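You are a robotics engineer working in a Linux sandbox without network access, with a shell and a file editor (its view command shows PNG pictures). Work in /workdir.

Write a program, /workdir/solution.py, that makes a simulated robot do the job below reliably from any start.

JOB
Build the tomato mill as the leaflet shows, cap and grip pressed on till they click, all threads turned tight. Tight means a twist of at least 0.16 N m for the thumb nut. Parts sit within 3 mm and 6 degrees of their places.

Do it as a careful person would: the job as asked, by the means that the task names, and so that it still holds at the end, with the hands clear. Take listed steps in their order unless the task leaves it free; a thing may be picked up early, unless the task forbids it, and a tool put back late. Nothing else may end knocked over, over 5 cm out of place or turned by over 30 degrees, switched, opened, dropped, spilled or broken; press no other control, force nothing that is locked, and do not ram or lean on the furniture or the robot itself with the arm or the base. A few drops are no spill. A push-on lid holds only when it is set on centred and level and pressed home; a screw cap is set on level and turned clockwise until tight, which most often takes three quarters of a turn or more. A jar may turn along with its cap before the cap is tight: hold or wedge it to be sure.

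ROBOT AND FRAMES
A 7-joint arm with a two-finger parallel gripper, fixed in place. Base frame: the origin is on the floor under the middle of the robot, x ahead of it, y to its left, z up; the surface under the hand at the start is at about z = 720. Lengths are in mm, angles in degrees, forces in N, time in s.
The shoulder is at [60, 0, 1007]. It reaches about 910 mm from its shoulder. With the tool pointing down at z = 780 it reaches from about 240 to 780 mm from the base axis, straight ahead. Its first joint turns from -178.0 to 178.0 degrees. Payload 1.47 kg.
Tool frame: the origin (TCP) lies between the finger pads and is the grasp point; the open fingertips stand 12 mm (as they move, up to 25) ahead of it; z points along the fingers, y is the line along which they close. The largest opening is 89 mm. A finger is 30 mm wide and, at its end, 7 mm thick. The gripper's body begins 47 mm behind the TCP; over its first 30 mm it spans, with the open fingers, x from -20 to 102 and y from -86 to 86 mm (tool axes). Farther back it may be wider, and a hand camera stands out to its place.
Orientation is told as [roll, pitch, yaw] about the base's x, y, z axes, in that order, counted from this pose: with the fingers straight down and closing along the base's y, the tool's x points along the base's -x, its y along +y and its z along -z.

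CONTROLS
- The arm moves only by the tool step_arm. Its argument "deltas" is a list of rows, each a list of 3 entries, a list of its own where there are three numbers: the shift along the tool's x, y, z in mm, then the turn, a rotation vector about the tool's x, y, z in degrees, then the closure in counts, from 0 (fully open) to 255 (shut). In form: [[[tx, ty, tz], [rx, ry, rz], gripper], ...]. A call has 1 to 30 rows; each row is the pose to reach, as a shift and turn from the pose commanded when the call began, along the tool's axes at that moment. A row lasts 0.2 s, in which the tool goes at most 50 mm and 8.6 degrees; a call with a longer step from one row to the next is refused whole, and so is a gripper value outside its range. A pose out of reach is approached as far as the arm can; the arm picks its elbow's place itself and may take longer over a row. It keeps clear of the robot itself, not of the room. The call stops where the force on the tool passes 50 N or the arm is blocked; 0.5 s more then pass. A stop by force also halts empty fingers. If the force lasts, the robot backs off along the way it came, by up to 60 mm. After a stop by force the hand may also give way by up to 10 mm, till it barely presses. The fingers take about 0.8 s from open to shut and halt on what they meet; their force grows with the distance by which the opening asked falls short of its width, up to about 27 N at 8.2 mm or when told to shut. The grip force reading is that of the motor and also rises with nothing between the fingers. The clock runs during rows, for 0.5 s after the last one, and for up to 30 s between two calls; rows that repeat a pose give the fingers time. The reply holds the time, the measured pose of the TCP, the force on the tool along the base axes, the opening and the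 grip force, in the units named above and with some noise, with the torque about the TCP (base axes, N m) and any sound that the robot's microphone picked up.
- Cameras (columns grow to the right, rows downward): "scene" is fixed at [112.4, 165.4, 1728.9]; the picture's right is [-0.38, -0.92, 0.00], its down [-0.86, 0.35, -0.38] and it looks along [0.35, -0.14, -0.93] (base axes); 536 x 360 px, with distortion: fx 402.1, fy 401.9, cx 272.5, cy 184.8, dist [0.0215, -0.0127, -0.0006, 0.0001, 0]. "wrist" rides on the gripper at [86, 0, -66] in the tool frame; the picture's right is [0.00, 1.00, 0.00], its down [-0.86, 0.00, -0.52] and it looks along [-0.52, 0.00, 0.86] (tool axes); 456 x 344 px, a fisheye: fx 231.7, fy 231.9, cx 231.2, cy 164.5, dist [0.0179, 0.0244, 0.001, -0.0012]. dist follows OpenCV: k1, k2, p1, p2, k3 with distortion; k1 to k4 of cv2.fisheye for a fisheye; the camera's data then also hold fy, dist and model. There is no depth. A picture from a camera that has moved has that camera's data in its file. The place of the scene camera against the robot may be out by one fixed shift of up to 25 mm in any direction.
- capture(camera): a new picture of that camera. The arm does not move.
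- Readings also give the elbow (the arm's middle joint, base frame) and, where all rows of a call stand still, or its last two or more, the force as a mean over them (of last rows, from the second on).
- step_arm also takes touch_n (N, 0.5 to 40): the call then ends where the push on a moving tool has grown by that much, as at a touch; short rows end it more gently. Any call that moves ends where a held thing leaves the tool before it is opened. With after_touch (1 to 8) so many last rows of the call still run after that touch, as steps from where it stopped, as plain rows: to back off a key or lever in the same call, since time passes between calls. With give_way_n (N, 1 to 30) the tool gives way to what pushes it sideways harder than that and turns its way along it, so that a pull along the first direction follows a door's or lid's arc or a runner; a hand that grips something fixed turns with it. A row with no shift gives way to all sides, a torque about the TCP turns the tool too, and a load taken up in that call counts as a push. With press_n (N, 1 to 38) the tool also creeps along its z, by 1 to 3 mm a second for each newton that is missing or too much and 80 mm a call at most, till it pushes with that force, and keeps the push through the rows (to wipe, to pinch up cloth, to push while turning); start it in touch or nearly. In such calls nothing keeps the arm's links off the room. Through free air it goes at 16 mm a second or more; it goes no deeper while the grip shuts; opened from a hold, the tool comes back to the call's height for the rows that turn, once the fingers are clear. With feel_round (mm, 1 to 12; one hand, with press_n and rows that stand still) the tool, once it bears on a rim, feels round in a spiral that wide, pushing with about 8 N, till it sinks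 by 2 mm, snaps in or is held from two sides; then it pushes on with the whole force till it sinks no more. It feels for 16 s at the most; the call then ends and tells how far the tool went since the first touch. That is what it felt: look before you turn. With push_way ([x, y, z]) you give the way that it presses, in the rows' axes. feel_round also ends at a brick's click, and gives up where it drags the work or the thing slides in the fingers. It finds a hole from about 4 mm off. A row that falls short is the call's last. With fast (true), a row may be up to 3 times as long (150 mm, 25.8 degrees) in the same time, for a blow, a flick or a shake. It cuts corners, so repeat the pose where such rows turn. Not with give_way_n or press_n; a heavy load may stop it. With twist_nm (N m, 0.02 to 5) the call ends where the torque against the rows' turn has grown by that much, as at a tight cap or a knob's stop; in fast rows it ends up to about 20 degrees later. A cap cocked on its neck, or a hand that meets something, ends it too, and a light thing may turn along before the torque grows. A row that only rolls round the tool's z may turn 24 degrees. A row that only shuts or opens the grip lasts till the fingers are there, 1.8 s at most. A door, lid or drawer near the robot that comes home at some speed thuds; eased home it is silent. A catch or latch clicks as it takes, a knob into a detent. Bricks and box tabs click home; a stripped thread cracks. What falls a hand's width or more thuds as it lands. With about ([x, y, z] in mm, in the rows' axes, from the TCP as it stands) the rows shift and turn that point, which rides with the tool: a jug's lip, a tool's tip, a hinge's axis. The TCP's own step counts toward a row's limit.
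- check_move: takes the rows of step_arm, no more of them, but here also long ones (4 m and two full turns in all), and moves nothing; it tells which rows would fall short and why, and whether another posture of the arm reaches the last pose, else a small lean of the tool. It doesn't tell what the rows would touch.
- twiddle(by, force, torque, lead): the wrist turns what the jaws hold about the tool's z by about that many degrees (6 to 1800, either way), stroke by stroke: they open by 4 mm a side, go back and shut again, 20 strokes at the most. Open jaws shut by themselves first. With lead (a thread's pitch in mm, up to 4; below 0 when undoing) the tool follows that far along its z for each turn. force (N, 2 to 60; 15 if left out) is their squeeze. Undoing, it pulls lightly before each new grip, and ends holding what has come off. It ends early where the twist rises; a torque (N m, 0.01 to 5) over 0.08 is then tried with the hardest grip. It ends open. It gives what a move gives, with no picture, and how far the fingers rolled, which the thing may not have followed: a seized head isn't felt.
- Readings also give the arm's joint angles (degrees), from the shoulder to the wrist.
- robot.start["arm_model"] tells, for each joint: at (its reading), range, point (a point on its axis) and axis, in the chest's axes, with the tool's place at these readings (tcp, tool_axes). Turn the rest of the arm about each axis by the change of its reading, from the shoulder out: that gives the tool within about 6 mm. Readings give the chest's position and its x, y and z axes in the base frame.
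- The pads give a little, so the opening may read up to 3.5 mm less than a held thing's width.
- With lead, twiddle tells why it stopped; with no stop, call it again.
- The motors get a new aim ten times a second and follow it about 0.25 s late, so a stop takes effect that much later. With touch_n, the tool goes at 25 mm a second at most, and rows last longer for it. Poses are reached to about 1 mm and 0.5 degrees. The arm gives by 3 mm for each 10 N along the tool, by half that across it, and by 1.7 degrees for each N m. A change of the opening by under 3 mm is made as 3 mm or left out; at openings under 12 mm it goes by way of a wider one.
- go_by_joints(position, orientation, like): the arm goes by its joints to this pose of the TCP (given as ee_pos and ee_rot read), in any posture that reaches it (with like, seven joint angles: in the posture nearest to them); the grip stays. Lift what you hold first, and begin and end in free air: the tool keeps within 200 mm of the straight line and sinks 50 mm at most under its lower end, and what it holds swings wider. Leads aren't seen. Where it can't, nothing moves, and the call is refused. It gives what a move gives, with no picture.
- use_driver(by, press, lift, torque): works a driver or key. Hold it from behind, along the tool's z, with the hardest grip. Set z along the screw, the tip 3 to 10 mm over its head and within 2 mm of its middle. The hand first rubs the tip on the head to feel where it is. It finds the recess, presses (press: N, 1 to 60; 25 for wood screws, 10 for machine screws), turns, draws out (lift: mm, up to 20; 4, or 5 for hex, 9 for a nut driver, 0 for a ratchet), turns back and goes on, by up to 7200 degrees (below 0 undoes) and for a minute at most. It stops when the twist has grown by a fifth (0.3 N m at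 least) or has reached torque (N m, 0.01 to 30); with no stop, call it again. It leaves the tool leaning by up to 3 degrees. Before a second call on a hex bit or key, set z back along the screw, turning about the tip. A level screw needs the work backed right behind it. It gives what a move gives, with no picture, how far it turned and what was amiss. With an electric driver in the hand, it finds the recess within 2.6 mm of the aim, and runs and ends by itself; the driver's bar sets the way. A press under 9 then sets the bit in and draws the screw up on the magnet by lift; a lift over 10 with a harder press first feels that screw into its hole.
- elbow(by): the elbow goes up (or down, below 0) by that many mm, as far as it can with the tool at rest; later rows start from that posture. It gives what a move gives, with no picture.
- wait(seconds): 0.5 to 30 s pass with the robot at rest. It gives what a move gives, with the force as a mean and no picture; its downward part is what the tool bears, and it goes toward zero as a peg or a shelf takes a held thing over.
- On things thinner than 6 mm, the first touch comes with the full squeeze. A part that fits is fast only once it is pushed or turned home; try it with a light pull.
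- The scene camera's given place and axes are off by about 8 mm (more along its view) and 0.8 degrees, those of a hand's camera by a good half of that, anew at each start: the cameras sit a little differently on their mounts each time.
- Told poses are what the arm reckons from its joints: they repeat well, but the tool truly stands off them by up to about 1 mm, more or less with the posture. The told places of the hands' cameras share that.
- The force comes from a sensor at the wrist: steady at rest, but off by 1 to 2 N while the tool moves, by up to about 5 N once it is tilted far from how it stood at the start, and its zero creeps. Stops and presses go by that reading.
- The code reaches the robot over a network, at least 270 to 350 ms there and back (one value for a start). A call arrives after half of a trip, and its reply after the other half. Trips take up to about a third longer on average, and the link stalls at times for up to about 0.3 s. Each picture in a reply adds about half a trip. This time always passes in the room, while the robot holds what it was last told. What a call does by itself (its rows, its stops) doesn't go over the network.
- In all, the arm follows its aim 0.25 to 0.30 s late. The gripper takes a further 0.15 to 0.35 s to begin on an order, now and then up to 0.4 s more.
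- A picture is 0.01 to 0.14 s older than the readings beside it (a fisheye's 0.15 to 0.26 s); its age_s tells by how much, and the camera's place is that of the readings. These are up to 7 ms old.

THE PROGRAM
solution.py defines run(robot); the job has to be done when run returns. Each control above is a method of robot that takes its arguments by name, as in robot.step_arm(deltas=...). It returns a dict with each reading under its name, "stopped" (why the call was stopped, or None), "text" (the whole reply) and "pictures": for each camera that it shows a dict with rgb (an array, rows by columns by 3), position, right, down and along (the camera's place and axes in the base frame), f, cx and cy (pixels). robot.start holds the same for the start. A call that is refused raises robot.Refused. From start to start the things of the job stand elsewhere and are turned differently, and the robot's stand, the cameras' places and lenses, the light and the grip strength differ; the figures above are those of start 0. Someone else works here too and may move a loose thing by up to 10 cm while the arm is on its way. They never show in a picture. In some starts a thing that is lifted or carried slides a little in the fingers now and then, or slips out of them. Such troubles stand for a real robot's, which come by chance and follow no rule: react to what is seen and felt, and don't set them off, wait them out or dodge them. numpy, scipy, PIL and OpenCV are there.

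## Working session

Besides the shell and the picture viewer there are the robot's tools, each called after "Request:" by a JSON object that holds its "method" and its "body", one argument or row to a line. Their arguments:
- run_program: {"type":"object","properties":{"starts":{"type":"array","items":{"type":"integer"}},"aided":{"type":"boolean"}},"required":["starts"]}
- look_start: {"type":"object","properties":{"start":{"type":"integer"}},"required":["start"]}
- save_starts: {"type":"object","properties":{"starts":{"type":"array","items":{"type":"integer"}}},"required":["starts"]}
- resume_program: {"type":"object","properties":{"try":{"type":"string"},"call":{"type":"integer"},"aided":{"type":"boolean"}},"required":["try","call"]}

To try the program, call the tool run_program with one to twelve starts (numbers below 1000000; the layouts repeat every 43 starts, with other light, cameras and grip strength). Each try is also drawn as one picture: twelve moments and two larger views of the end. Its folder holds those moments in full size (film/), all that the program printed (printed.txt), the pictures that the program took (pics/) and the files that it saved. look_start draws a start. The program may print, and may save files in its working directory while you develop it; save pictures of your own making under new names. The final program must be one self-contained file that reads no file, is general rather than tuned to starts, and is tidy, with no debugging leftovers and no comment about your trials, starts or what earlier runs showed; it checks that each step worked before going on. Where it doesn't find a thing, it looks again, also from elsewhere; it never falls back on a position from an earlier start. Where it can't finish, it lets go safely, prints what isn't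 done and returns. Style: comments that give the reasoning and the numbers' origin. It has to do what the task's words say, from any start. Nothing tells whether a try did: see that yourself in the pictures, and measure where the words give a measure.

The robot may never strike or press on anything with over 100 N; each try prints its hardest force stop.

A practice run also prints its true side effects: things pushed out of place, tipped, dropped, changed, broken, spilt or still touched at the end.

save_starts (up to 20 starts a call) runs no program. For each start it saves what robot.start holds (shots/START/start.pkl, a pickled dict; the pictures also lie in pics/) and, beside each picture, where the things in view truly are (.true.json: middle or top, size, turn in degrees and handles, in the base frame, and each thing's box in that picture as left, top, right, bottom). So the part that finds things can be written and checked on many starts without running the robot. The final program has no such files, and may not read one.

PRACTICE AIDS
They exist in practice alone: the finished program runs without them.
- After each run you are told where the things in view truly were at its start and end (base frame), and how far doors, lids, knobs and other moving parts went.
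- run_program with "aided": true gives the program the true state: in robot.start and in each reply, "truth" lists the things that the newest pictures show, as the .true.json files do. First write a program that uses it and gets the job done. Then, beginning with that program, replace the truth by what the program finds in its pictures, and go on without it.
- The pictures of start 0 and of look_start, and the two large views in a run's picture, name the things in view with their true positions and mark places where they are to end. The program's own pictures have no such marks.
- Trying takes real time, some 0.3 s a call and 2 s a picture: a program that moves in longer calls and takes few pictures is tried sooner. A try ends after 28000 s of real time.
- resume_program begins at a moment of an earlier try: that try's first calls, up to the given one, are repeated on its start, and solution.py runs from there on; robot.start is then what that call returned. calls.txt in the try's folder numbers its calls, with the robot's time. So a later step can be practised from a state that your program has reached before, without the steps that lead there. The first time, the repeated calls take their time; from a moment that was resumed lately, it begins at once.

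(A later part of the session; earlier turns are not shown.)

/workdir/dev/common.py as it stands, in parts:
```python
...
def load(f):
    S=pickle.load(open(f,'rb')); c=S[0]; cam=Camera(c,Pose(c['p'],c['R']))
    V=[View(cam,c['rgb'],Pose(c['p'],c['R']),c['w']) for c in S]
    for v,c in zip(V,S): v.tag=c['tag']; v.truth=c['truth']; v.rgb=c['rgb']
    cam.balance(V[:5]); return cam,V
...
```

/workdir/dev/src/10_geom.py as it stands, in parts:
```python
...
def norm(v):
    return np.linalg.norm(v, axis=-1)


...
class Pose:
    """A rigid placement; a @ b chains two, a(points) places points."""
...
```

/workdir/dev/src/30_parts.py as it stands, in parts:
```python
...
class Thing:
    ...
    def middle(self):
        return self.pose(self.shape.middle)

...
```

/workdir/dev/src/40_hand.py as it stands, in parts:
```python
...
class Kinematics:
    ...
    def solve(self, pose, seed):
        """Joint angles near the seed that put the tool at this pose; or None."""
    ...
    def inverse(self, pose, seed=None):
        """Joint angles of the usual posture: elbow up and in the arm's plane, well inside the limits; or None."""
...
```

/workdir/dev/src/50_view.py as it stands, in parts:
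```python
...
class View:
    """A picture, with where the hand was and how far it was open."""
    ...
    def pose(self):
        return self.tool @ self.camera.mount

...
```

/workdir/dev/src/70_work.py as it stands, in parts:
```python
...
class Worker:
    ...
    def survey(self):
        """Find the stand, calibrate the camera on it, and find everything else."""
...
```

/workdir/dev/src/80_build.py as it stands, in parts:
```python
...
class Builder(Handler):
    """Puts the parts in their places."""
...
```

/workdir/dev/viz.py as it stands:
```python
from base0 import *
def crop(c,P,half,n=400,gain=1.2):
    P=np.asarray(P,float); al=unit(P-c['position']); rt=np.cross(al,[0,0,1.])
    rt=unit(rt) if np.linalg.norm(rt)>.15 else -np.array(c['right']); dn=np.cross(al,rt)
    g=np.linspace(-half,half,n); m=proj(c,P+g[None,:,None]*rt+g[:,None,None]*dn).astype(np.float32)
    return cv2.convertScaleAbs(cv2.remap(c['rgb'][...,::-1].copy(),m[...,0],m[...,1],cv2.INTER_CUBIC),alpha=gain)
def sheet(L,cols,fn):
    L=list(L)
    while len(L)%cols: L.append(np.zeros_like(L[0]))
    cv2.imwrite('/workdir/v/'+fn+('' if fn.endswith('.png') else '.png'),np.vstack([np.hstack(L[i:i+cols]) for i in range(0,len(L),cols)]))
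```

```bash
cd /workdir/dev; cat mk.py dbg.py hooks.py common.py s1.py r1.py r2.py ed.py; ls ../runs/027_start27; tail -30 ../runs/027_start27/log.txt; cat ../runs/027_start27/calls.txt | tail -8
```

```text
"""mk.py [final | RUNDIR MARK 'code']"""
import glob,sys,pickle,base64,zlib
src=''.join(open(f).read() for f in sorted(glob.glob('/workdir/dev/src/*.py')))
if sys.argv[1:]!=['final']:
    R=A=''
    if len(sys.argv)>2:
        d=pickle.load(open('/workdir/runs/%s/dump.pkl'%sys.argv[1],'rb')); m=sys.argv[2]
        s=d['shots'][int(m[1:])]['after'] if m[0]=='p' else d['marks'][int(m)]
        R=base64.b64encode(zlib.compress(pickle.dumps(dict(start=d['start'],state=s,marks=[k for k in d['marks'] or [] if k['n']<=s['n']])))).decode(); A=sys.argv[3]; print('resume at call',s['n'])
    src+='\nRESUME=%r\nAFTER=%r\nHOOKS=%r\n'%(R,A,open('/workdir/dev/hooks.py').read())+open('/workdir/dev/dbg.py').read()
open('/workdir/solution.py','w').write(src); compile(src,'s','exec')


# ======================= development harness =======================
import pickle, time, traceback, base64, zlib
LOG=open('log.txt','w'); SHOTS=[]; ST={'n':0,'b':None,'depth':0,'t':0}
NAMES={'mill stand':'stand','catch bowl':'bowl','red hopper':'hopper','sieve disc':'sieve','mill paddle':'paddle','press weight':'weight','orange sleeve':'sleeve','bridge bar':'bar','flanged bush':'bush','mill crank':'crank','thumb nut':'nut','red cap':'cap','wooden grip':'grip'}
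np.set_printoptions(suppress=True,linewidth=200)
def log(*a): print(*a,file=LOG,flush=True)
def fm(v,n=1): return '['+' '.join('%.*f'%(n,x) for x in v)+']'
def state():
    b=ST['b']; return dict(things=[(t.kind,t.pose.p.copy(),t.pose.R.copy()) for t in b.things],mill=[b.things.index(t) for t in b.mill if t in b.things],held=b.held.kind if b.held else None,span=getattr(b,'span',0),
        in_hand=(b.in_hand.p,b.in_hand.R) if b.held else None,mount=(b.camera.mount.p,b.camera.mount.R),white=b.camera.white,counts=b.arm.counts,n=ST['n'])
class Spy:
    def __init__(s,r): s.r=r; s.start=r.start; s.Refused=r.Refused
    def __getattr__(s,name):
        def call(**kw):
            if SHOTS and 'after' not in SHOTS[-1]: SHOTS[-1]['after']=state()
            try: o=getattr(s.r,name)(**kw)
            except s.r.Refused as e: log('  REFUSED',name,e); raise
            ST['n']+=1; b=ST['b']
            if name=='capture':
                SHOTS.append(dict(rgb=o['pictures'][kw['camera']]['rgb'],p=b.arm.pose.p,R=b.arm.pose.R,w=b.arm.width,truth=o.get('truth'),before=state(),n=ST['n'])); log('  #%d picture %d'%(ST['n'],len(SHOTS)-1),*[l for l in o['text'].split('\n') if 'heard' in l]); return o
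            ST['t']=o['time_s']; opt={k:v for k,v in kw.items() if k not in('deltas','position','orientation','like','push_way')}
            txt=[l for l in o['text'].split('\n') if not l.startswith(('joints allow','stopped','mean force','time_s','ee_','wrist_force','ft_torque','grip_width','gripper_force','joint angles','elbow','chest','truth'))]
            log('  #%d %.0fs %s%s'%(ST['n'],o['time_s'],name[:4],len(kw['deltas']) if 'deltas' in kw else ''),opt or '','p',fm(o['ee_pos']),'F',fm(o['wrist_force']),'T',fm(o['ft_torque'],2),'w',o['grip_width'],'q',fm(o['joint angles'],0),'STOP '+str(o['stopped']).replace('the force on the tool changed by as much as was asked; the commanded pose now lies on the row\'s line, as far along as the tool got','touch') if o['stopped'] else '',' | '.join(txt)[:300])
            return o
        return call
def wrapm(cls,name,after):
    f=getattr(cls,name)
    def g(self,*a,**k):
        t0=time.process_time(); r=f(self,*a,**k); s=after(self,r,*a,**k)
        if s: log(name,s,'(%.1fs)'%(time.process_time()-t0))
        return r
    setattr(cls,name,g)
def tr(th):
    T=[t for s in SHOTS[-2:] for t in s['truth'] or [] if NAMES.get(t['name'])==th.kind]
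    if not T: return ''
    t=min(T[::-1],key=lambda t:norm(t['centre']-th.middle)); return ' err %s true tilt %d yaw %d'%(fm(th.middle-t['centre']),t['tilt'],t['yaw'])
def sh(th): return '%s %s tilt %.1f yaw %.1f'%(th.kind,fm(th.middle),th.pose.tilt,th.pose.yaw)+tr(th)
def dump():
    b=ST['b']; c=b.camera
    pickle.dump(dict(shots=SHOTS,lens=dict(f=c.focal[0],fy=c.focal[1],cx=c.centre[0],cy=c.centre[1],dist=c.dist),marks=ST.get('marks'),start={k:v for k,v in b.robot.start.items()}),open('dump.pkl','wb'))
exec(HOOKS)
_Builder=Builder
class Builder(_Builder):
    def __init__(s,robot): ST['b']=s; _Builder.__init__(s,robot)
_run=run
def run(robot):
    try:
        if RESUME:
            R=pickle.loads(zlib.decompress(base64.b64decode(RESUME))); spy=Spy(robot); now=robot.start; spy.start=R['start']; b=Builder(spy); s=R['state']; ST['n']=s['n']
            b.things=[Thing(k,Pose(p,M)) for k,p,M in s['things']]; b.mill=[b.things[i] for i in s['mill']]; b.stand=b.mill[0]; b.camera.mount=Pose(*s['mount']); b.camera.white=s['white']; b.arm.counts=s['counts']
            if s['held'] is not None: b.in_hand=Pose(*s['in_hand']); b.held=Thing(s['held'],Pose(now['ee_pos'])); b.span=s['span']
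            ST['marks']=R.get('marks',[]); b.arm.wait(0.5); exec(AFTER,dict(globals(),b=b))
        else: _run(Spy(robot))
    except Exception: log(traceback.format_exc()); print(traceback.format_exc()[-400:])
    finally: dump()
_ti=Trouble.__init__
def _tn(s,*a): _ti(s,*a); log('TROUBLE',*a)
Trouble.__init__=_tn
def _ts(s,r,*a,**k):
    return '\n'.join('   '+sh(t) for t in s.things if t not in s.mill or t.kind=='stand')
wrapm(Worker,'take_stock',_ts)
wrapm(Worker,'locate',lambda s,r,t,*a,**k:sh(t)+(' sc '+fm([agreement(t,[v],s.things) for v in r],2) if r else ' NOT THERE'))
wrapm(Planner,'plan',lambda s,r,*a,**k:'lean %d cost %.1f tool %s open %.0f goal %s tilt %.0f'%(r.hold.lean,r.hold.cost,fm(r.hold.tool.p),r.opening,fm(r.goal.p),r.goal.tilt) if r else 'NONE')
def _ih(s,r,*a,**k):
    old=Pose(*SHOTS[-1]['before']['in_hand']); h=r.load[0]; m=h.shape.middle; v=r.load; r.load=[]; e=edge_agreement(h,[r],s.things); r.load=v
    return 'd %s rot %s sc %.2f '%(fm(s.in_hand(m)-old(m),2),fm(turn_of(s.in_hand.R@old.R.T)),e)+sh(h)
wrapm(Handler,'see_in_hand',_ih)
def _sm(s,r,v,*a,**k):
    return 'd %s sc %.2f '%(fm(s.stand.pose.p-SHOTS[-1]['before']['things'][0][1],2),max(agreement(t,v[-1:],s.things) for t in s.mill[:3]))+sh(s.stand)
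wrapm(Builder,'see_mill',_sm)
wrapm(Builder,'see_guide',lambda s,r,step,v:step.on!='stand' and 'sc %.2f '%agreement(s.built(step.on),v,s.things)+sh(s.built(step.on)))
wrapm(Builder,'lower',lambda s,r,step,goal:'%s %s left %s'%(step.kind,r,fm(s.arm.pose.p-(goal@s.in_hand.inverse()).p)))
_sk=Arm.sink
def _sink(s,h,up): _sk(s,h,up); log('   sunk to %.1f'%((s.pose.p-h.p)@up))
Arm.sink=_sink
def _in(s,r,step,t):
    V=[View(s.camera,c['rgb'],Pose(c['p'],c['R']),c['w']) for c in SHOTS[-2:]]
    return '%s off %s sc %.2f '%(r is not None,fm(t.pose.p-s.goal_near(step,t.pose).p),agreement(t,V,s.things))+sh(t)
wrapm(Builder,'inspect',_in)
wrapm(Builder,'do',lambda s,r,step:ST.setdefault('marks',[]).append(state()) or '=== %s call %d mark %d t %.0f'%(step.kind,ST['n'],len(ST['marks'])-1,ST['t']))
wrapm(Worker,'survey',lambda s,r:ST.setdefault('marks',[]).append(state()) or '=== call %d'%ST['n'])
wrapm(Builder,'finish',lambda s,r:'=== FINISHED call %d t %.0f '%(ST['n'],ST['t'])+sh(s.built('crank'))+' | '+sh(s.built('paddle'))+' | stand yaw %.1f'%s.stand.pose.yaw)
wrapm(Builder,'screw',lambda s,r:'%s q %s'%(r,fm(s.arm.q,0)))
wrapm(Builder,'pinch',lambda s,r,*a:str(r))
wrapm(Builder,'press',lambda s,r,t:t.kind+' '+str(r))
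wrapm(Builder,'swing',lambda s,r,g,a:'%.1f'%a)
wrapm(Builder,'find_mill',lambda s,r:sh(s.stand))
wrapm(Handler,'set_down',lambda s,r,g:'tilt %.0f'%g.tilt)
wrapm(Builder,'tap',lambda s,r,step,goal:'%s %s left %s'%(step.kind,r,fm(s.arm.pose.p-(goal@s.in_hand.inverse()).p)))
import glob,pickle,time,sys,os
D=os.path.dirname(os.path.abspath(__file__))
for f in sorted(glob.glob(D+'/src/*.py')): exec(compile(open(f).read(),f,'exec'))
from viz import sheet
NAMES={'mill stand':'stand','catch bowl':'bowl','red hopper':'hopper','sieve disc':'sieve','mill paddle':'paddle','press weight':'weight','orange sleeve':'sleeve','bridge bar':'bar','flanged bush':'bush','mill crank':'crank','thumb nut':'nut','red cap':'cap','wooden grip':'grip'}
def from_truth(t):
    k=NAMES[t['name']]; P=upright(t['centre'],t['yaw']); return Thing(k,P.shifted(-P.R@SHAPES[k].middle))
SETS=sorted(glob.glob(D+'/../runs/009_*/shots.pkl')+glob.glob(D+'/../runs/010_*/shots.pkl'),key=lambda s:int(s.split('start')[1].split('/')[0]))
def num(s): return int(s.split('start')[1].split('/')[0])
def load(f):
    S=pickle.load(open(f,'rb')); c=S[0]; cam=Camera(c,Pose(c['p'],c['R']))
    V=[View(cam,c['rgb'],Pose(c['p'],c['R']),c['w']) for c in S]
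    for v,c in zip(V,S): v.tag=c['tag']; v.truth=c['truth']; v.rgb=c['rgb']
    cam.balance(V[:5]); return cam,V
def overlay(v,things,P,half,n=300,gain=1.1,others=()):
    k=v.pose; P=np.asarray(P,float); al=unit(P-k.p); rt=np.cross(al,Z); rt=unit(rt) if norm(rt)>.15 else unit(np.cross(al,k.R[:,1])); dn=np.cross(al,rt)
    g=np.linspace(-half,half,n); m=v.project(P+g[None,:,None]*rt+g[:,None,None]*dn).astype(np.float32)
    im=cv2.convertScaleAbs(cv2.remap(v.rgb[...,::-1].copy(),m[...,0],m[...,1],cv2.INTER_CUBIC),alpha=gain)
    for t in things:
        q=t.pose(v.outline(t,list(things)+list(others))[0])-k.p; q=q/(q@al)[:,None]*norm(P-k.p)
        for x,y in zip(q@rt,q@dn): cv2.circle(im,(int(((x/half+1)/2*(n-1))*16),int(((y/half+1)/2*(n-1))*16)),16,(255,0,255),-1,cv2.LINE_AA,4)
    return im
def label(im,s):
    for i,l in enumerate(s.split('\n')): cv2.putText(im,l,(3,13+14*i),0,.45,(0,255,0))
    return im
def cached(n):
    f=[s for s in SETS if num(s)==n][0]; cam,V=load(f); p,R,T=pickle.load(open(D+'/cache_%d.pkl'%n,'rb')); cam.mount=Pose(p,R)
    return cam,V,[Thing(k,Pose(p,R)) for k,p,R in T]
def whole(v,things,s=2,pad=False):
    im=cv2.resize(v.rgb[...,::-1],None,fx=s,fy=s,interpolation=cv2.INTER_CUBIC)
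    for t in things:
        for x,y in v.project(t.pose(v.outline(t,things)[0])): cv2.circle(im,(int(((x+.5)*s-.5)*16),int(((y+.5)*s-.5)*16)),int(8*s**.7),(255,0,255),-1,cv2.LINE_AA,4)
    return im
def measure(items):
    """items: (thing, views, others); prints the mean size of each feature"""
    rows=[]
    for th,views,O in items:
        for v in views:
            o=v.outline(th,O)
            if len(o[0]): W,off,w,G=v.match(th,o,3); rows.append((o[0],o[1],G@th.pose.R,off,w))
    P,T,G,off,w=[np.concatenate(a) for a in zip(*rows)]; sh=th.shape; out=[]
    for s in sh.solids+sh.holes:
        if isinstance(s,Lathe):
            q=P-s.origin; r=np.hypot(q[:,0],q[:,1]); rad=unit(q*[1,1,0]); cur=[]
            for r0,z0 in s.outline:
                if r0: cur.append((f'({r0:g},{z0:g})',(abs(r-r0)<.01)&(abs(q[:,2]-z0)<.01),[rad,Z+0*rad],(r0,z0)))
            for (r0,z0),(r1,z1) in s.sides:
                if abs(z1-z0)>2.5: cur.append((f'side{r0:g},{z0:g}-{z1:g}',(abs(T[:,2])>.1)&(abs(r-r0-(r1-r0)*(q[:,2]-z0)/(z1-z0))<.01)&((q[:,2]-z0)*(q[:,2]-z1)<0),[rad],((r0+r1)/2,)))
            for nm,m,dirs,base in cur:
                if (w[m]>.3).sum()<8: continue
                J=np.stack([(G*d).sum(1)[m] for d in dirs],1); x=np.zeros(len(dirs))
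                for it in range(10): ww=w[m]/(1+((off[m]-J@x)/1.)**2)**2; x=np.linalg.solve((J.T*ww)@J+np.eye(len(x))*.1,(J.T*ww)@off[m])
                out.append(f'{nm}>{",".join(f"{a:.1f}" for a in x+base)}'+(f'@{s.origin[0]:g}' if s.origin[0] else '')+f'[{ww.sum():.0f}/{m.sum()}]')
        elif isinstance(s,Box):
            q=P-s.middle; on=abs(abs(q)-s.half)<.01; m=(on.sum(1)>=2)&(abs(q)<s.half+.01).all(1)
            if m.sum()<8: continue
            J=np.stack([G[m,k]*(on[m,k]&(q[m,k]*sg>0)) for k in range(3) for sg in (-1,1)],1); x=np.zeros(6)
            for it in range(10): ww=w[m]/(1+((off[m]-J@x)/1.)**2)**2; x=np.linalg.solve((J.T*ww)@J+np.eye(6)*.1,(J.T*ww)@off[m])
            out.append('box'+str((np.array([s.middle[k]+sg*s.half[k] for k in range(3) for sg in (-1,1)])+x).round(1).tolist()))
    print(th.kind,' '.join(out))
def things_of(s): return [Thing(k,Pose(p,R)) for k,p,R in s['things']]
class Run:
    def __init__(r,name):
        r.d=d=pickle.load(open(D+'/../runs/%s/dump.pkl'%name,'rb')); r.S=d['shots']; r.cam=Camera(d['start']['pictures']['wrist'],Pose()); r.kin=Kinematics(d['start'])
        s=r.S[-1]['before']; r.cam.mount=Pose(*s['mount']); r.cam.white=s['white']
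    def view(r,i):
        c=r.S[i]; v=View(r.cam,c['rgb'],Pose(c['p'],c['R']),c['w']); v.rgb=c['rgb']; v.truth=c['truth']; return v
    def things(r,i,when='after'): return things_of(r.S[i].get(when) or r.S[i]['before'])
    def held(r,i): return r.S[i]['before']['held']
"""summary of runs: s1.py 021"""
import sys,glob,re,os
for d in sorted(glob.glob('/workdir/runs/%s*'%sys.argv[1]),key=lambda s:(s[:17],int(s.split('start')[1]))):
    L=open(d+'/log.txt').read().split('\n'); out=[]; n=''
    for l in L:
        m=re.match(r'  #(\d+)',l)
        if m: n=m.group(1)
        if l.startswith(('TROUBLE','Traceback','  REFUSED','set_down','find_mill','swing')) or 'NOT THERE' in l or l.startswith(('lower','tap','press','pinch','screw','inspect')) and 'False' in l: out.append('#%s %s'%(n,l.replace('TROUBLE','T:')[:70].split(' (')[0] if not l.startswith('TROUBLE') else l[8:100]))
        elif 'heard' in l and 'snap' not in l: out.append('#%s %s'%(n,l[l.index('heard'):][:40]))
        elif 'force on the tool passed' in l or 'blocked' in l or 'leant' in l or 'out of reach' in l: out.append('#%s FORCE'%n)
        elif l.startswith('finish'): out.append(re.sub(r'\[[^\]]*\]|tilt [\d.]+|err|  +','',l[11:]))
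    out=[o.replace('a move was stopped ','').replace('; the commanded pose is no','').replace('stopped in row ','r').replace('the held thing left the tool','SLIP').replace('REFUSED go_by_joints it found no way there; nothing moved','REF')[:60] for o in out]
    print(os.path.basename(d),'; '.join(out[:40]),'||',open(d+'/printed.txt').read().strip()[-200:])
from common import *
class Stop(Exception): pass
for name,kind,pos in (('021_start5','cap',(299.3,-143.6,795.3)),('021_start36','crank',(351.8,84.6,789.1)),('021_start39','nut',(460.9,263.4,801.5))):
    r=Run(name); i=len(r.S)-1
    class Fake: start=r.d['start']
    b=Builder(Fake); st=r.S[i]['before']; b.things=things_of(st); b.mill=[b.things[k] for k in st['mill']]; b.stand=b.mill[0]
    c=r.S[i]; t=min(b.loose(kind),key=lambda t:norm(t.middle-c['p']))
    def take(thing,views,plan):
        b.held=thing; b.in_hand=plan.hold.tool.inverse(); b.things.remove(thing); b.arm.aim=b.arm.pose=plan.pick.shifted(Z*45); b.arm.q=b.kinematics.inverse(b.arm.aim); b.arm.width=plan.hold.width; print(name,'pick',b.arm.aim.p.round(),b.arm.q.round())
    def line(g,*a,**k): b.arm.aim=b.arm.pose=g; b.arm.q=b.kinematics.inverse(g); print('  line',g.p.round(),b.arm.q.round()); return True
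    def bj(g,q): b.arm.aim=b.arm.pose=g; b.arm.q=q; print('  joints',g.p.round(),q.round(),Rotation.from_matrix(g.R@DOWN).as_euler('xyz',degrees=True).round()); return True
    def sih(): raise Stop
    b.take=take; b.arm.line=line; b.arm.by_joints=bj; b.see_in_hand=sih
    try: b.rearrange(t,[])
    except Stop: pass
from common import *
import glob,pickle
class Stop(Exception): pass
for n in range(43):
    d=pickle.load(open('/workdir/shots/%d/start.pkl'%n,'rb'))
    class Fake: start=d
    b=Builder(Fake); out=[]
    def line(g,*a,**k): b.arm.aim=b.arm.pose=g; b.arm.q=b.kinematics.solve(g,b.arm.q); out.append('L%d'%g.p[2]); return True
    def bj(g,q):
        P=np.array([b.kinematics.forward(x)[0].p for x in b.kinematics.way(b.arm.q,q)])
        b.arm.aim=b.arm.pose=g; b.arm.q=q; out.append('J%d(r%d-%d)'%(P[:,2].min(),norm(P[:,:2]).min(),norm(P[:,:2]).max())); return True
    def look(): raise Stop
    b.arm.line=line; b.arm.by_joints=bj; b.look=look
    try: b.survey()
    except Stop: pass
    except Trouble as e: out.append(str(e))
    print(n,' '.join(out),b.arm.q.round())
def sub(f,a,b):
    import glob
    f=glob.glob('/workdir/dev/src/%s*.py'%f)[0]
    s=open(f).read(); assert s.count(a)==1,(f,a,s.count(a)); open(f,'w').write(s.replace(a,b))
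def span(f,a,z,b):
    """replace from a up to (not including) z"""
    import glob
    f=glob.glob('/workdir/dev/src/%s*.py'%f)[0]
    s=open(f).read(); assert s.count(a)==1,(f,a,s.count(a)); i=s.index(a); j=s.index(z,i+1) if z else len(s); open(f,'w').write(s[:i]+b+s[j:])
calls.txt
film
film.png
log.txt
pics
printed.txt
solution.py
  #1 1s step2  p [457.0 -75.5 1060.1] F [0.2 -0.5 0.0] T [0.08 0.03 0.00] w 88.9 q [-100 -50 60 114 42 95 132]  
  #2 4s go_b  p [399.5 -203.3 1117.3] F [-0.4 0.1 0.3] T [0.01 -0.03 0.05] w 88.9 q [-68 -40 28 130 19 64 67]  
  #3 6s go_b  p [393.5 -279.0 1047.0] F [0.0 0.1 0.2] T [0.02 0.02 0.05] w 88.9 q [-39 -31 -1 146 -1 33 1]  
  #4 picture 0
  #5 9s go_b  p [492.8 -36.8 1047.1] F [0.0 0.1 0.0] T [0.01 0.01 0.06] w 88.9 q [-5 -31 0 146 -0 32 0]  
  #6 picture 1
  #7 11s go_b  p [435.7 218.0 1047.0] F [-0.5 -0.1 0.2] T [0.03 -0.06 0.04] w 88.9 q [30 -31 1 146 0 33 -0]  
  #8 picture 2
  #9 14s go_b  p [242.7 394.2 1046.6] F [0.1 0.0 -0.6] T [0.05 -0.01 0.03] w 88.9 q [64 -31 2 146 1 32 -0]  
  #10 picture 3
  #11 16s go_b  p [-16.3 427.6 1046.6] F [0.1 -0.4 0.0] T [0.06 0.01 -0.01] w 88.9 q [98 -32 2 146 2 32 -1]  
  #12 picture 4
  #13 20s go_b  p [310.6 347.1 1006.0] F [-0.2 -0.1 -0.2] T [0.02 -0.03 0.00] w 88.9 q [53 -21 1 137 2 48 -61]  
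  #14 22s go_b  p [467.5 55.3 972.7] F [0.0 -0.7 0.2] T [0.06 -0.01 -0.01] w 88.9 q [8 -11 -1 128 0 63 -120]  
  #15 picture 5
  #16 26s go_b  p [467.2 57.4 973.1] F [0.0 0.1 0.2] T [-0.02 0.00 0.00] w 88.9 q [8 -11 0 128 0 64 -0]  
  #17 picture 6
  #18 30s go_b  p [467.0 57.1 973.2] F [0.0 -0.2 -0.2] T [0.03 -0.01 -0.01] w 88.9 q [6 -11 2 128 0 64 120]  
  #19 picture 7
12 16.3 s capture
13 19.8 s go_by_joints
14 22.1 s go_by_joints
15 22.5 s capture
16 26.1 s go_by_joints
17 26.5 s capture
18 30.1 s go_by_joints
19 30.5 s capture
```

```bash
cd /workdir; ls runs/027_start27/pics | head -30; cat runs/027_start27/pics/*004*wrist*.json | head -50; dmesg 2>/dev/null | tail -5; cat /sys/fs/cgroup/memory.events /sys/fs/cgroup/memory.max /sys/fs/cgroup/memory.peak 2>/dev/null; free -m; df -h /workdir; du -sh runs
```

```text
000_scene.json
000_scene.png
000_wrist.json
000_wrist.png
005_wrist.json
005_wrist.png
007_wrist.json
007_wrist.png
010_wrist.json
010_wrist.png
012_wrist.json
012_wrist.png
014_wrist.json
014_wrist.png
019_wrist.json
019_wrist.png
021_wrist.json
021_wrist.png
024_wrist.json
024_wrist.png
               total        used        free      shared  buff/cache   available
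Mem:            3984         354        3570          13         286        3630
Swap:              0           0           0
Filesystem      Size  Used Avail Use% Mounted on
/dev/vda        252G  5.1G   77G   7% /
3.7G	runscat: 'runs/027_start27/pics/*004*wrist*.json': No such file or directory
```

```bash
cd /workdir/dev; python s1.py 027 2>&1 | cut -c1-1500
```

```text
027_start5 #51 the hopper has been moved; #325   REF; #382 the cap has turned in the hand; #392 set_down tilt 90; #409 the cap has turned in the hand; #418 set_down tilt 25; #475 set_down tilt 0; #512 swing -45.0; #539 swing 45.0; FINISHED call 544 t 1614 crank   yaw 96.0   true  yaw 96 | p || The mill is built.
027_start6 #313 no clear way; #315 no clear way; #316 no clear way; #317 no clear way; #318 no clear way; #319 no clear way; #320 no clear way; #321 no clear way; #322 no clear way; #323 no clear way; #324 no clear way; #325 no clear way; #326 no clear way; #327 no clear way; #328 no clear way; #329 no clear way || Not finished: no clear way. Still to be fitted: nut, crank, cap, grip.
027_start7 #31 heard: thud; #31 (SLIPw the measured one; #37 inspect False off [-0.9 -1.4 13.4] sc 0.06 bowl [455.8 5; #59 no clear way; #139 the paddle has been moved; #328   REF; #441 the grip has turned in the hand; #448 set_down tilt 15; #484 swing 45.0; #508 swing -42.1; FINISHED call 513 t 1569 crank   yaw -167.4   true  yaw -167 || The mill is built.
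027_start8 #235 the mill is not where it was; #249 no clear way; #264 no clear way; #279 no clear way; #295 no clear way; #311 no clear way; #326 no clear way; #342 no clear way; #358 no clear way; #374 no clear way; #389 no clear way; #405 no clear way; #420 no clear way; #436 no clear way; #437 no clear way; #445 set_down tilt 0 || Not finished: no clear way. Still to be fitted: bar, bush, nut, nut, crank, cap, grip.
027_start9 #223 the mill is not where it was; #294   REF; #317 the mill is not to be found; #372 no clear way; #387 no clear way; #390 heard: thud; #390 (SLIPw the measured one; #409 find_mill stand [205.4 438.5 808.6] tilt 0.1 yaw -140.3; #414 inspect False off [-2.5 2.0 -28.8] sc 0.06 bar [204.0 4; #585 the cap has turned in the hand; #592 set_down tilt 25; #676 swing -45.0; #704 swing 51.2; #718 swing -2.8; #732 swing 2.8; #746 swing -3.3; FINISHED call 751 t 1984 crank   yaw 37.4   true  yaw 37 | p || The mill is built.
027_start10 #193 the sleeve has turned in the hand; #200 set_down tilt 0; #421 set_down tilt 90; #463 swing 45.0; #489 swing -46.1; FINISHED call 494 t 1500 crank   yaw -154.5   true  yaw -154 || The mill is built.
027_start11 #55 (r5: SLIP; #324 (r5: SLIP; #471 swing -45.0; #499 swing 46.6; FINISHED call 504 t 1473 crank   yaw -105.7   true  yaw -106 || The mill is built.
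027_start12 #43 inspect False off [2.7 1.9 3.0] sc 0.51 bowl [380.4 380.; #55 heard: thud; #55 (SLIPw the measured one; #225 the sleeve has turned in the hand; #232 set_down tilt 0; #271 the fingers did not close on the bar; #284 the fingers did not close on the bar; #389 set_down tilt 0; #429 (r5: SLIP; #521 set_down tilt 0; #563 swing 65.0; #591 swing -66.1; FINISHED call 596 t 1679 crank   yaw -46.1   true  yaw -46 | || The mill is built.
027_start14 #150 lower weight False left [0.0 -1.3 118.4]; #163 lower weight False left [-2.2 -0.7 118.9]; #176 lower weight False left [-2.0 1.3 119.2]; #176 the weight does not go on; #190 lower weight False left [-0.7 -2.0 119.3]; #205 lower weight False left [2.6 3.7 119.2]; #218 lower weight False left [0.0 0.9 118.3]; #218 the weight does not go on; #226 set_down tilt 25; #416 set_down tilt 0; #469 lower crank False left [0.3 1.2 50.6]; #480 lower crank False left [1.1 1.5 51.5]; #545 the grip has turned in the hand; #552 set_down tilt 0; #587 swing 45.0; #613 swing -65.9; FINISHED call 618 t 2023 crank   yaw -149.2   true  yaw -149 || The mill is built.
027_start27  || 
027_start36 #340 the crank has turned in the hand; #347 set_down tilt 25; #432 set_down tilt 0; #471 swing -45.0; #495 swing 46.1; FINISHED call 500 t 1482 crank   yaw -134.9   true  yaw -135 || The mill is built.
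027_start39 #327 set_down tilt 0; #347 the nut has turned in the hand; #354 set_down tilt 90; #367   REF; #378 set_down tilt 0; #484 no clear way; #485 no clear way; #486 no clear way; #487 no clear way; #488 no clear way; #489 no clear way; #490 no clear way; #491 no clear way; #492 no clear way; #493 no clear way; #494 no clear way; #495 no clear way; #496 no clear way; #497 no clear way; #498 no clear way; #499 no clear way || Not finished: no clear way. Still to be fitted: grip.
```

```bash
cd /workdir/dev; cat ../runs/027_start27/pics/005_wrist.json | head -c 900; cat > m1.py <<'E'
from common import *
import json,resource,faulthandler
faulthandler.dump_traceback_later(300,exit=True)
d=pickle.load(open('/workdir/shots/27/start.pkl','rb'))
class Fake: start=d
b=Builder(Fake); m0=b.camera.mount
F=[f for f in sorted(glob.glob('/workdir/runs/027_start27/pics/*wrist.png'))][1:]
def line(g,*a,**k): b.arm.aim=b.arm.pose=g; b.arm.q=b.kinematics.solve(g,b.arm.q); return True
def bj(g,q): b.arm.aim=b.arm.pose=g; b.arm.q=q; return True
def look():
    f=F.pop(0); j=json.load(open(f[:-3]+'json')); P=Pose(j['position'],Rotation.from_matrix(np.array([j[k] for k in ('right','down','along')]).T).as_matrix())
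    tool=P@m0.inverse(); print(f[-20:],norm(tool.p-b.arm.pose.p).round(1),resource.getrusage(0).ru_maxrss//1024)
    return View(b.camera,cv2.imread(f)[...,::-1].copy(),tool,88.9)
b.arm.line=line; b.arm.by_joints=bj; b.look=look
_id=identify
def identify(kind,*a,**k):
    t=time.time(); r=_id(kind,*a,**k); print(kind,[(x.middle.round(),round(s,2)) for x,s in r],'%.1fs'%(time.time()-t),resource.getrusage(0).ru_maxrss//1024,flush=True); return r
import common; common.identify=identify
b.survey()
E
OMP_NUM_THREADS=1 python m1.py
```

```text
{"position": [422.2, -302.3, 1150.6], "right": [-0.6452, -0.7641, -0.0023], "down": [-0.7637, 0.6449, -0.0287], "along": [0.0234, -0.0169, -0.9996], "f": 231.7, "cx": 231.2, "cy": 164.5, "fy": 231.9, "dist": [0.0179, 0.0244, 0.001, -0.0012], "model": "fisheye", "age_s": 0.229}7/pics/005_wrist.png 2.3 83
7/pics/007_wrist.png 2.2 100
7/pics/010_wrist.png 1.8 104
7/pics/012_wrist.png 1.7 108
7/pics/014_wrist.png 1.1 112
stand [(array([469.,  59., 808.]), np.float64(0.69)), (array([192., 820., 808.]), np.float64(0.18))] 1.3s 150
7/pics/019_wrist.png 2.8 150
7/pics/021_wrist.png 0.8 150
7/pics/024_wrist.png 2.1 150
board [(array([ 456., -240.,  725.]), np.float64(0.59))] 0.8s 181
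board [(array([454., 339., 725.]), np.float64(0.45))] 0.7s 184
leaflet [(array([ 779., -140.,  853.]), np.float64(0.77)), (array([734., 190., 853.]), np.float64(0.18))] 0.3s 184
hopper [(array([378., 341., 764.]), np.float64(0.69))] 1.5s 191
bowl [(array([549., 274., 758.]), np.float64(0.62))] 0.8s 215
paddle [(array([ 399., -328.,  793.]), np.float64(0.68)), (array([544., 403., 789.]), np.float64(0.31))] 7.8s 230
sieve [(array([556., 415., 744.]), np.float64(0.73))] 0.8s 244
bar [(array([ 297., -155.,  736.]), np.float64(0.75))] 0.9s 244
weight [(array([604., -99., 736.]), np.float64(0.72))] 1.6s 338
sleeve [(array([385., -94., 730.]), np.float64(0.73)), (array([ 535., -286.,  741.]), np.float64(0.57))] 2.0s 338
sleeve [(array([ 535., -286.,  741.]), np.float64(0.57))] 1.6s 343
nut [(array([ 579., -160.,  736.]), np.float64(0.73)), (array([ 582., -351.,  738.]), np.float64(0.71))] 2.1s 349
nut [(array([ 582., -351.,  738.]), np.float64(0.71))] 1.8s 350
cap [(array([ 477., -318.,  739.]), np.float64(0.67))] 1.8s 350
bush [(array([ 580., -254.,  741.]), np.float64(0.65)), (array([500., 177., 739.]), np.float64(0.24)), (array([452., 178., 740.]), np.float64(0.21)), (array([291., 480., 718.]), np.float64(0.15))] 3.9s 353
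crank [(array([ 396., -223.,  748.]), np.float64(0.65))] 4.4s 471
grip [(array([ 580., -212.,  741.]), np.float64(0.53)), (array([520., -78., 739.]), np.float64(0.19)), (array([562., -78., 737.]), np.float64(0.21)), (array([257., 433., 741.]), np.float64(0.2)), (array([ 264., -294.,  728.]), np.float64(0.18)), (array([ 271., -125.,  734.]), np.float64(0.17))] 21.5s 471
```

```bash
cd /workdir/runs; show(){ awk -v a="#$2" -v b="#$3" '$1==a{f=1} f{print} $1==b{exit}' $1/log.txt | cut -c1-200; }; echo 6; show 027_start6 303 316; echo 39; show 027_start39 472 486; echo 7; show 027_start7 50 62
```

```text
6
  #303 picture 79
locate nut [462.7 -158.9 731.0] tilt 50.2 yaw 97.9 err [0.7 0.1 -1.0] true tilt 44 yaw -62 sc [0.61 0.48] (3.6s)
plan NONE (0.0s)
plan NONE (2.5s)
plan lean 60 cost 6.1 tool [10.9 0.0 28.5] open 43 goal [445.9 252.4 730.0] tilt 0 (6.1s)
  #304 859s step1  p [479.7 -165.8 799.7] F [-0.2 0.3 -0.5] T [-0.02 -0.04 0.02] w 42.8 q [-21 21 -1 117 0 57 90]  
  #305 862s step3  p [479.4 -166.1 879.5] F [-0.3 0.4 -0.3] T [-0.04 -0.06 0.02] w 42.8 q [-20 14 -2 113 0 68 90]  
  #306 865s go_b  p [462.9 -166.7 875.3] F [-0.2 0.5 -0.2] T [-0.05 -0.04 0.00] w 42.8 q [-34 10 5 120 15 64 -27]  
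  #307 868s go_b  p [451.5 -178.8 879.6] F [-0.2 0.6 -0.3] T [-0.04 -0.04 -0.03] w 42.8 q [-38 6 2 127 31 60 -145]  
  #308 870s step2  p [451.7 -178.5 800.2] F [-0.4 0.2 -0.4] T [0.00 -0.09 -0.04] w 42.8 q [-38 15 2 129 35 50 -151]  
  #309 picture 80
  #310 871s step1  p [454.6 -169.4 782.4] F [0.1 0.6 -0.3] T [-0.04 -0.01 -0.01] w 42.8 q [-37 17 3 130 37 47 -152]  
  #311 875s step13 {'touch_n': 5} p [459.5 -156.9 755.5] F [-0.2 0.4 -0.2] T [-0.02 -0.05 -0.02] w 42.8 q [-36 21 5 130 39 43 -154]  
  #312 877s step1  p [459.6 -157.2 755.8] F [-0.3 0.3 0.0] T [0.01 -0.07 -0.03] w 27.9 q [-36 21 5 130 39 43 -154]  
  #313 878s step5  p [458.9 -156.8 800.6] F [0.0 0.6 -0.7] T [-0.04 -0.02 -0.01] w 27.9 q [-36 14 4 131 36 48 -149]  
TROUBLE no clear way
  #314 885s wait {'seconds': 0.5} p [459.0 -156.8 800.5] F [0.0 0.6 -0.8] T [-0.05 -0.03 -0.02] w 27.9 q [-36 14 4 131 36 48 -150]  
  #315 887s step9 {'touch_n': 12} p [459.6 -156.7 821.4] F [-0.4 0.6 -1.0] T [-0.04 -0.08 -0.04] w 27.9 q [-36 11 4 131 35 51 -148]  
TROUBLE no clear way
  #316 894s wait {'seconds': 0.5} p [459.6 -156.7 821.3] F [-0.4 0.6 -1.0] T [-0.04 -0.08 -0.04] w 27.9 q [-36 11 4 131 35 51 -148]  
39
  #472 picture 113
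see_mill d [-0.06 0.02 -0.05] sc 0.71 stand [405.4 403.6 808.5] tilt 0.0 yaw 129.0 err [0.4 -0.4 0.5] true tilt 0 yaw -51 (1.1s)
inspect True off [-0.5 -0.3 0.1] sc 0.69 cap [406.3 404.8 918.7] tilt 0.0 yaw -126.0 err [1.3 -0.2 0.7] true tilt 0 yaw -30 (1.6s)
do === cap call 472 mark 13 t 1381 (11.5s)
  #473 1385s go_b  p [477.3 180.0 880.3] F [0.2 0.0 -0.1] T [-0.03 -0.03 -0.01] w 88.8 q [25 4 -2 128 0 48 60]  
  #474 1386s step2  p [477.8 180.6 815.1] F [-0.1 0.4 0.4] T [-0.07 -0.10 -0.01] w 88.8 q [25 11 -2 131 1 38 59]  
  #475 picture 114
  #476 1390s go_b  p [477.1 180.7 815.0] F [-0.1 0.4 0.1] T [-0.08 -0.06 -0.01] w 88.8 q [23 11 0 131 -0 38 -60]  
  #477 picture 115
locate grip [477.0 181.2 741.9] tilt 89.9 yaw 48.0 err [1.0 0.2 0.9] true tilt 90 yaw -39 sc [0.61 0.60] (3.6s)
plan NONE (0.4s)
plan lean 60 cost 5.5 tool [20.9 0.0 34.6] open 37 goal [492.9 151.7 730.0] tilt 0 (0.8s)
  #478 1397s step1  p [477.1 180.8 815.0] F [0.4 0.4 0.1] T [-0.08 0.00 -0.01] w 37.2 q [23 11 0 131 -0 38 -60]  
  #479 1399s go_b  p [501.9 212.9 804.6] F [-0.2 0.1 -0.4] T [-0.05 -0.06 0.00] w 37.2 q [30 38 0 91 -10 80 -16]  
  #480 picture 116
  #481 1401s step1  p [496.0 205.0 787.7] F [-0.3 0.0 -0.3] T [-0.05 -0.07 0.01] w 37.2 q [30 38 0 94 -11 77 -16]  
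  #482 1404s step12 {'touch_n': 5} p [486.8 193.1 761.8] F [-0.4 -0.1 -0.2] T [-0.03 -0.09 0.02] w 37.2 q [29 38 -0 98 -11 72 -16]  
  #483 1406s step1  p [486.9 193.2 762.2] F [-0.3 -0.1 0.2] T [-0.04 -0.09 0.02] w 21.5 q [30 38 -0 98 -11 72 -16]  
  #484 1407s step5  p [486.9 193.9 807.4] F [-0.5 0.0 0.1] T [-0.02 -0.13 0.03] w 21.5 q [29 33 0 98 -11 77 -17]  
TROUBLE no clear way
  #485 1413s wait {'seconds': 0.5} p [486.8 193.7 807.1] F [-0.3 -0.1 -0.1] T [-0.01 -0.09 0.01] w 21.5 q [29 33 0 98 -11 77 -17]  
TROUBLE no clear way
  #486 1420s wait {'seconds': 0.5} p [486.8 193.7 807.1] F [-0.5 0.0 -0.1] T [-0.03 -0.11 0.03] w 21.5 q [29 33 0 98 -11 77 -17]  
7
  #50 picture 18
  #51 130s go_b  p [606.1 13.9 867.0] F [-0.1 0.4 -0.1] T [-0.05 -0.02 0.00] w 88.8 q [2 21 -1 107 0 52 60]  
  #52 picture 19
locate bowl [606.4 14.8 754.5] tilt 10.3 yaw -0.3 err [0.4 0.8 2.5] true tilt 11 yaw -55 sc [0.39 0.40] (1.8s)
plan lean 0 cost 0.7 tool [0.0 56.3 54.1] open 25 goal [459.2 6.7 732.6] tilt 0 (0.5s)
  #53 134s step1  p [606.1 14.1 867.1] F [0.1 0.4 -0.2] T [-0.05 0.00 -0.01] w 24.9 q [2 21 -1 107 0 52 60]  
  #54 136s go_b  p [574.6 -31.3 836.6] F [0.2 0.1 -0.2] T [0.01 0.03 0.02] w 24.9 q [-8 20 2 113 9 50 34]  
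  #55 picture 20
  #56 138s step1  p [576.8 -32.1 816.9] F [0.3 0.2 -0.4] T [-0.01 0.03 0.01] w 24.9 q [-8 23 2 112 9 49 30]  
  #57 142s step13 {'touch_n': 5} p [574.7 -26.9 787.2] F [0.1 0.3 0.2] T [-0.03 0.01 0.01] w 24.9 q [-7 26 2 114 9 44 30]  
  #58 143s step1  p [575.2 -27.2 787.4] F [2.0 -0.4 -0.3] T [0.01 0.04 -0.07] w 5.3 q [-7 26 2 114 9 44 30]  
  #59 145s step5  p [575.0 -27.5 832.6] F [1.7 -0.3 -1.8] T [-0.06 0.09 -0.05] w 5.3 q [-7 21 2 112 8 51 31]  
TROUBLE no clear way
  #60 148s wait {'seconds': 0.5} p [575.0 -27.7 832.4] F [1.3 -0.1 -1.3] T [-0.04 0.10 -0.04] w 5.3 q [-7 21 2 112 8 51 31]  
  #61 150s step9 {'touch_n': 12} p [575.1 -27.5 852.7] F [0.7 0.2 -1.6] T [-0.07 0.11 0.00] w 5.3 q [-7 19 2 112 8 53 32]  
  #62 153s step9 {'touch_n': 12} p [574.7 -27.3 872.5] F [0.2 0.2 -1.4] T [-0.07 0.06 0.01] w 5.3 q [-7 17 2 110 8 56 32]  
```

```bash
cd /workdir/runs; show(){ awk -v a="#$2" -v b="#$3" '$1==a{f=1} f{print} $1==b{exit}' $1/log.txt | cut -c1-200; }; echo 8; show 027_start8 222 252; echo 9; show 027_start9 214 226
```

```text
8
  #222 picture 58
locate bar [328.5 153.6 734.0] tilt 16.4 yaw 126.2 err [0.5 -0.4 -0.0] true tilt 17 yaw -53 sc [0.80 0.74] (1.3s)
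plan lean -30 cost 4.4 tool [-1.2 0.0 29.0] open 45 goal [269.3 413.4 873.4] tilt 0 (2.3s)
  #223 527s step1  p [327.8 152.9 865.0] F [0.6 0.0 -0.1] T [0.01 0.09 -0.01] w 45.1 q [30 -23 0 158 0 45 60]  
  #224 530s go_b  p [330.0 119.4 796.4] F [-0.1 0.1 -0.3] T [0.05 0.05 -0.05] w 45.1 q [4 -6 -1 159 53 47 9]  
  #225 picture 59
  #226 531s step1  p [327.6 130.9 780.6] F [0.0 0.2 -0.1] T [0.02 0.06 -0.02] w 45.1 q [6 -2 1 159 58 44 6]  
  #227 535s step13 {'touch_n': 5} p [324.1 147.8 756.8] F [0.3 -0.2 0.1] T [0.04 0.09 -0.01] w 45.1 q [8 4 3 158 66 40 1]  
  #228 537s step1  p [324.0 147.6 756.8] F [-0.1 -0.7 -0.1] T [0.09 0.09 0.00] w 30.1 q [8 4 3 158 66 40 1]  
  #229 539s step5  p [324.0 148.1 801.3] F [0.0 0.0 -2.2] T [0.07 0.08 -0.03] w 30.1 q [8 -7 2 160 57 45 12]  
  #230 542s step2  p [324.2 147.9 879.5] F [0.3 0.2 -2.1] T [0.04 0.13 0.01] w 30.1 q [5 -23 2 159 45 58 27]  
  #231 544s go_b  p [320.3 290.0 946.2] F [0.2 0.1 -2.4] T [0.00 0.12 0.01] w 30.1 q [28 1 7 120 22 80 14]  
  #232 546s go_b  p [270.3 414.7 975.6] F [0.0 0.2 -1.8] T [-0.05 -0.02 0.01] w 30.1 q [61 25 2 81 0 104 2]  
  #233 picture 60
see_in_hand d [-0.66 -0.21 -1.07] rot [0.4 -0.2 -0.2] sc 0.82 bar [269.5 413.6 952.5] tilt 0.5 yaw -118.4 err [0.5 0.6 0.5] true tilt 0 yaw 62 (0.5s)
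see_mill d [0.22 0.22 -0.05] sc 0.56 stand [269.5 413.7 808.6] tilt 0.0 yaw 131.5 err [0.5 -0.3 0.6] true tilt 0 yaw -48 (0.8s)
  #234 550s go_b  p [268.7 414.2 974.6] F [-0.1 0.4 -1.3] T [-0.05 -0.03 -0.04] w 30.1 q [74 11 2 104 -25 84 -49]  
  #235 picture 61
see_in_hand d [0.01 0.04 0.03] rot [-0.2 -0.1 0.1] sc 0.83 bar [269.5 413.2 951.5] tilt 0.3 yaw -48.1 err [-0.5 0.2 0.5] true tilt 0 yaw 132 (0.5s)
TROUBLE the mill is not where it was
  #236 553s wait {'seconds': 0.5} p [268.7 414.4 974.9] F [0.2 0.2 -1.3] T [-0.01 -0.01 -0.04] w 30.1 q [74 11 2 104 -25 84 -49]  
  #237 556s go_b  p [-14.3 425.1 1041.8] F [0.2 0.1 -1.9] T [0.02 0.08 -0.02] w 30.1 q [98 -32 2 147 2 32 -2]  
  #238 picture 62
  #239 559s go_b  p [242.4 391.0 1042.6] F [0.6 0.1 -1.6] T [0.00 0.12 -0.01] w 30.1 q [64 -32 1 147 1 32 -1]  
  #240 picture 63
  #241 562s go_b  p [433.7 215.6 1042.3] F [0.3 0.1 -1.5] T [-0.01 0.08 -0.04] w 30.1 q [30 -32 0 147 0 32 -0]  
  #242 picture 64
  #243 564s go_b  p [488.8 -38.5 1042.3] F [0.6 -0.1 -1.6] T [0.01 0.10 -0.07] w 30.1 q [-5 -32 -0 147 0 32 -0]  
  #244 picture 65
  #245 567s go_b  p [390.8 -277.0 1042.5] F [0.6 0.3 -1.3] T [-0.01 0.06 -0.08] w 30.1 q [-39 -32 -1 147 -0 32 0]  
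  #246 picture 66
  #247 575s go_b  p [460.4 81.9 996.5] F [0.9 -0.1 -1.1] T [0.00 0.17 -0.02] w 30.1 q [13 -33 -2 155 -2 27 -74]  
  #248 577s go_b  p [232.6 339.1 951.6] F [0.3 0.0 -1.4] T [0.02 0.06 -0.02] w 30.1 q [65 -35 -2 163 -3 22 -148]  
  #249 picture 67
TROUBLE no clear way
  #250 580s wait {'seconds': 0.5} p [232.3 339.2 952.0] F [0.6 -0.1 -1.4] T [0.03 0.11 0.00] w 30.1 q [65 -35 -2 163 -3 22 -148]  
  #251 584s go_b  p [459.8 80.7 997.0] F [0.7 0.1 -1.6] T [-0.02 0.10 -0.04] w 30.1 q [12 -33 -1 155 -1 28 -75]  
  #252 586s go_b  p [389.8 -277.3 1042.1] F [0.6 0.5 -1.2] T [-0.02 0.08 -0.08] w 30.1 q [-38 -32 -2 147 -2 32 1]  
9
  #214 498s step1  p [322.2 133.6 781.6] F [0.3 0.0 0.0] T [0.01 0.01 0.06] w 37.6 q [9 -2 -1 159 54 44 -4]  
  #215 501s step12 {'touch_n': 5} p [317.8 150.0 756.9] F [0.7 -0.4 -0.5] T [0.08 0.05 0.07] w 37.6 q [11 3 2 158 62 40 -9]  
  #216 502s step1  p [317.3 150.0 756.8] F [-0.1 -0.5 -0.5] T [0.04 0.03 0.07] w 29.9 q [11 3 2 158 62 40 -9]  
  #217 504s step5  p [317.5 149.9 802.0] F [0.8 -0.2 -1.5] T [0.02 0.08 0.09] w 29.9 q [10 -8 1 160 53 46 2]  
  #218 508s step2  p [317.4 149.9 879.5] F [0.8 -0.6 -1.8] T [0.08 0.09 0.08] w 29.9 q [4 -23 4 158 43 59 15]  
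  #219 511s go_b  p [284.7 290.7 930.5] F [-0.3 0.7 -1.0] T [-0.08 -0.09 0.08] w 29.9 q [38 -2 5 124 14 78 -7]  
  #220 512s go_b  p [204.0 438.2 976.8] F [-0.8 0.0 -1.0] T [0.02 -0.13 0.03] w 29.9 q [78 19 2 90 -15 97 -28]  
  #221 picture 60
see_in_hand d [-0.13 -0.14 -0.41] rot [-0.1 0.4 0.1] sc 0.89 bar [204.5 436.5 951.3] tilt 0.5 yaw -70.7 err [-0.5 0.5 0.3] true tilt 1 yaw -71 (0.5s)
see_mill d [0.31 0.10 0.03] sc 0.57 stand [204.5 436.9 808.5] tilt 0.0 yaw 39.4 err [0.5 0.9 0.5] true tilt 0 yaw -141 (0.9s)
  #222 517s go_b  p [205.6 438.1 977.4] F [-0.3 0.6 -0.5] T [0.00 -0.13 0.06] w 29.9 q [65 21 -1 87 13 99 24]  
  #223 picture 61
see_in_hand d [0.06 -0.01 0.07] rot [-0.4 0.1 0.2] sc 0.85 bar [204.0 437.0 951.8] tilt 0.6 yaw -140.3 err [-0.0 1.0 0.8] true tilt 0 yaw -140 (0.5s)
TROUBLE the mill is not where it was
  #224 521s wait {'seconds': 0.5} p [205.8 438.0 977.3] F [-0.3 0.5 -0.4] T [0.00 -0.12 0.06] w 29.9 q [65 21 -1 87 13 99 24]  
  #225 523s go_b  p [99.6 455.9 1006.3] F [-0.1 0.1 -1.3] T [-0.04 -0.02 0.03] w 29.9 q [74 -6 8 118 7 66 12]  
  #226 525s go_b  p [-15.9 420.4 1041.6] F [0.5 -0.4 -1.8] T [0.02 0.03 0.07] w 29.9 q [99 -33 2 148 1 32 -0]  
```

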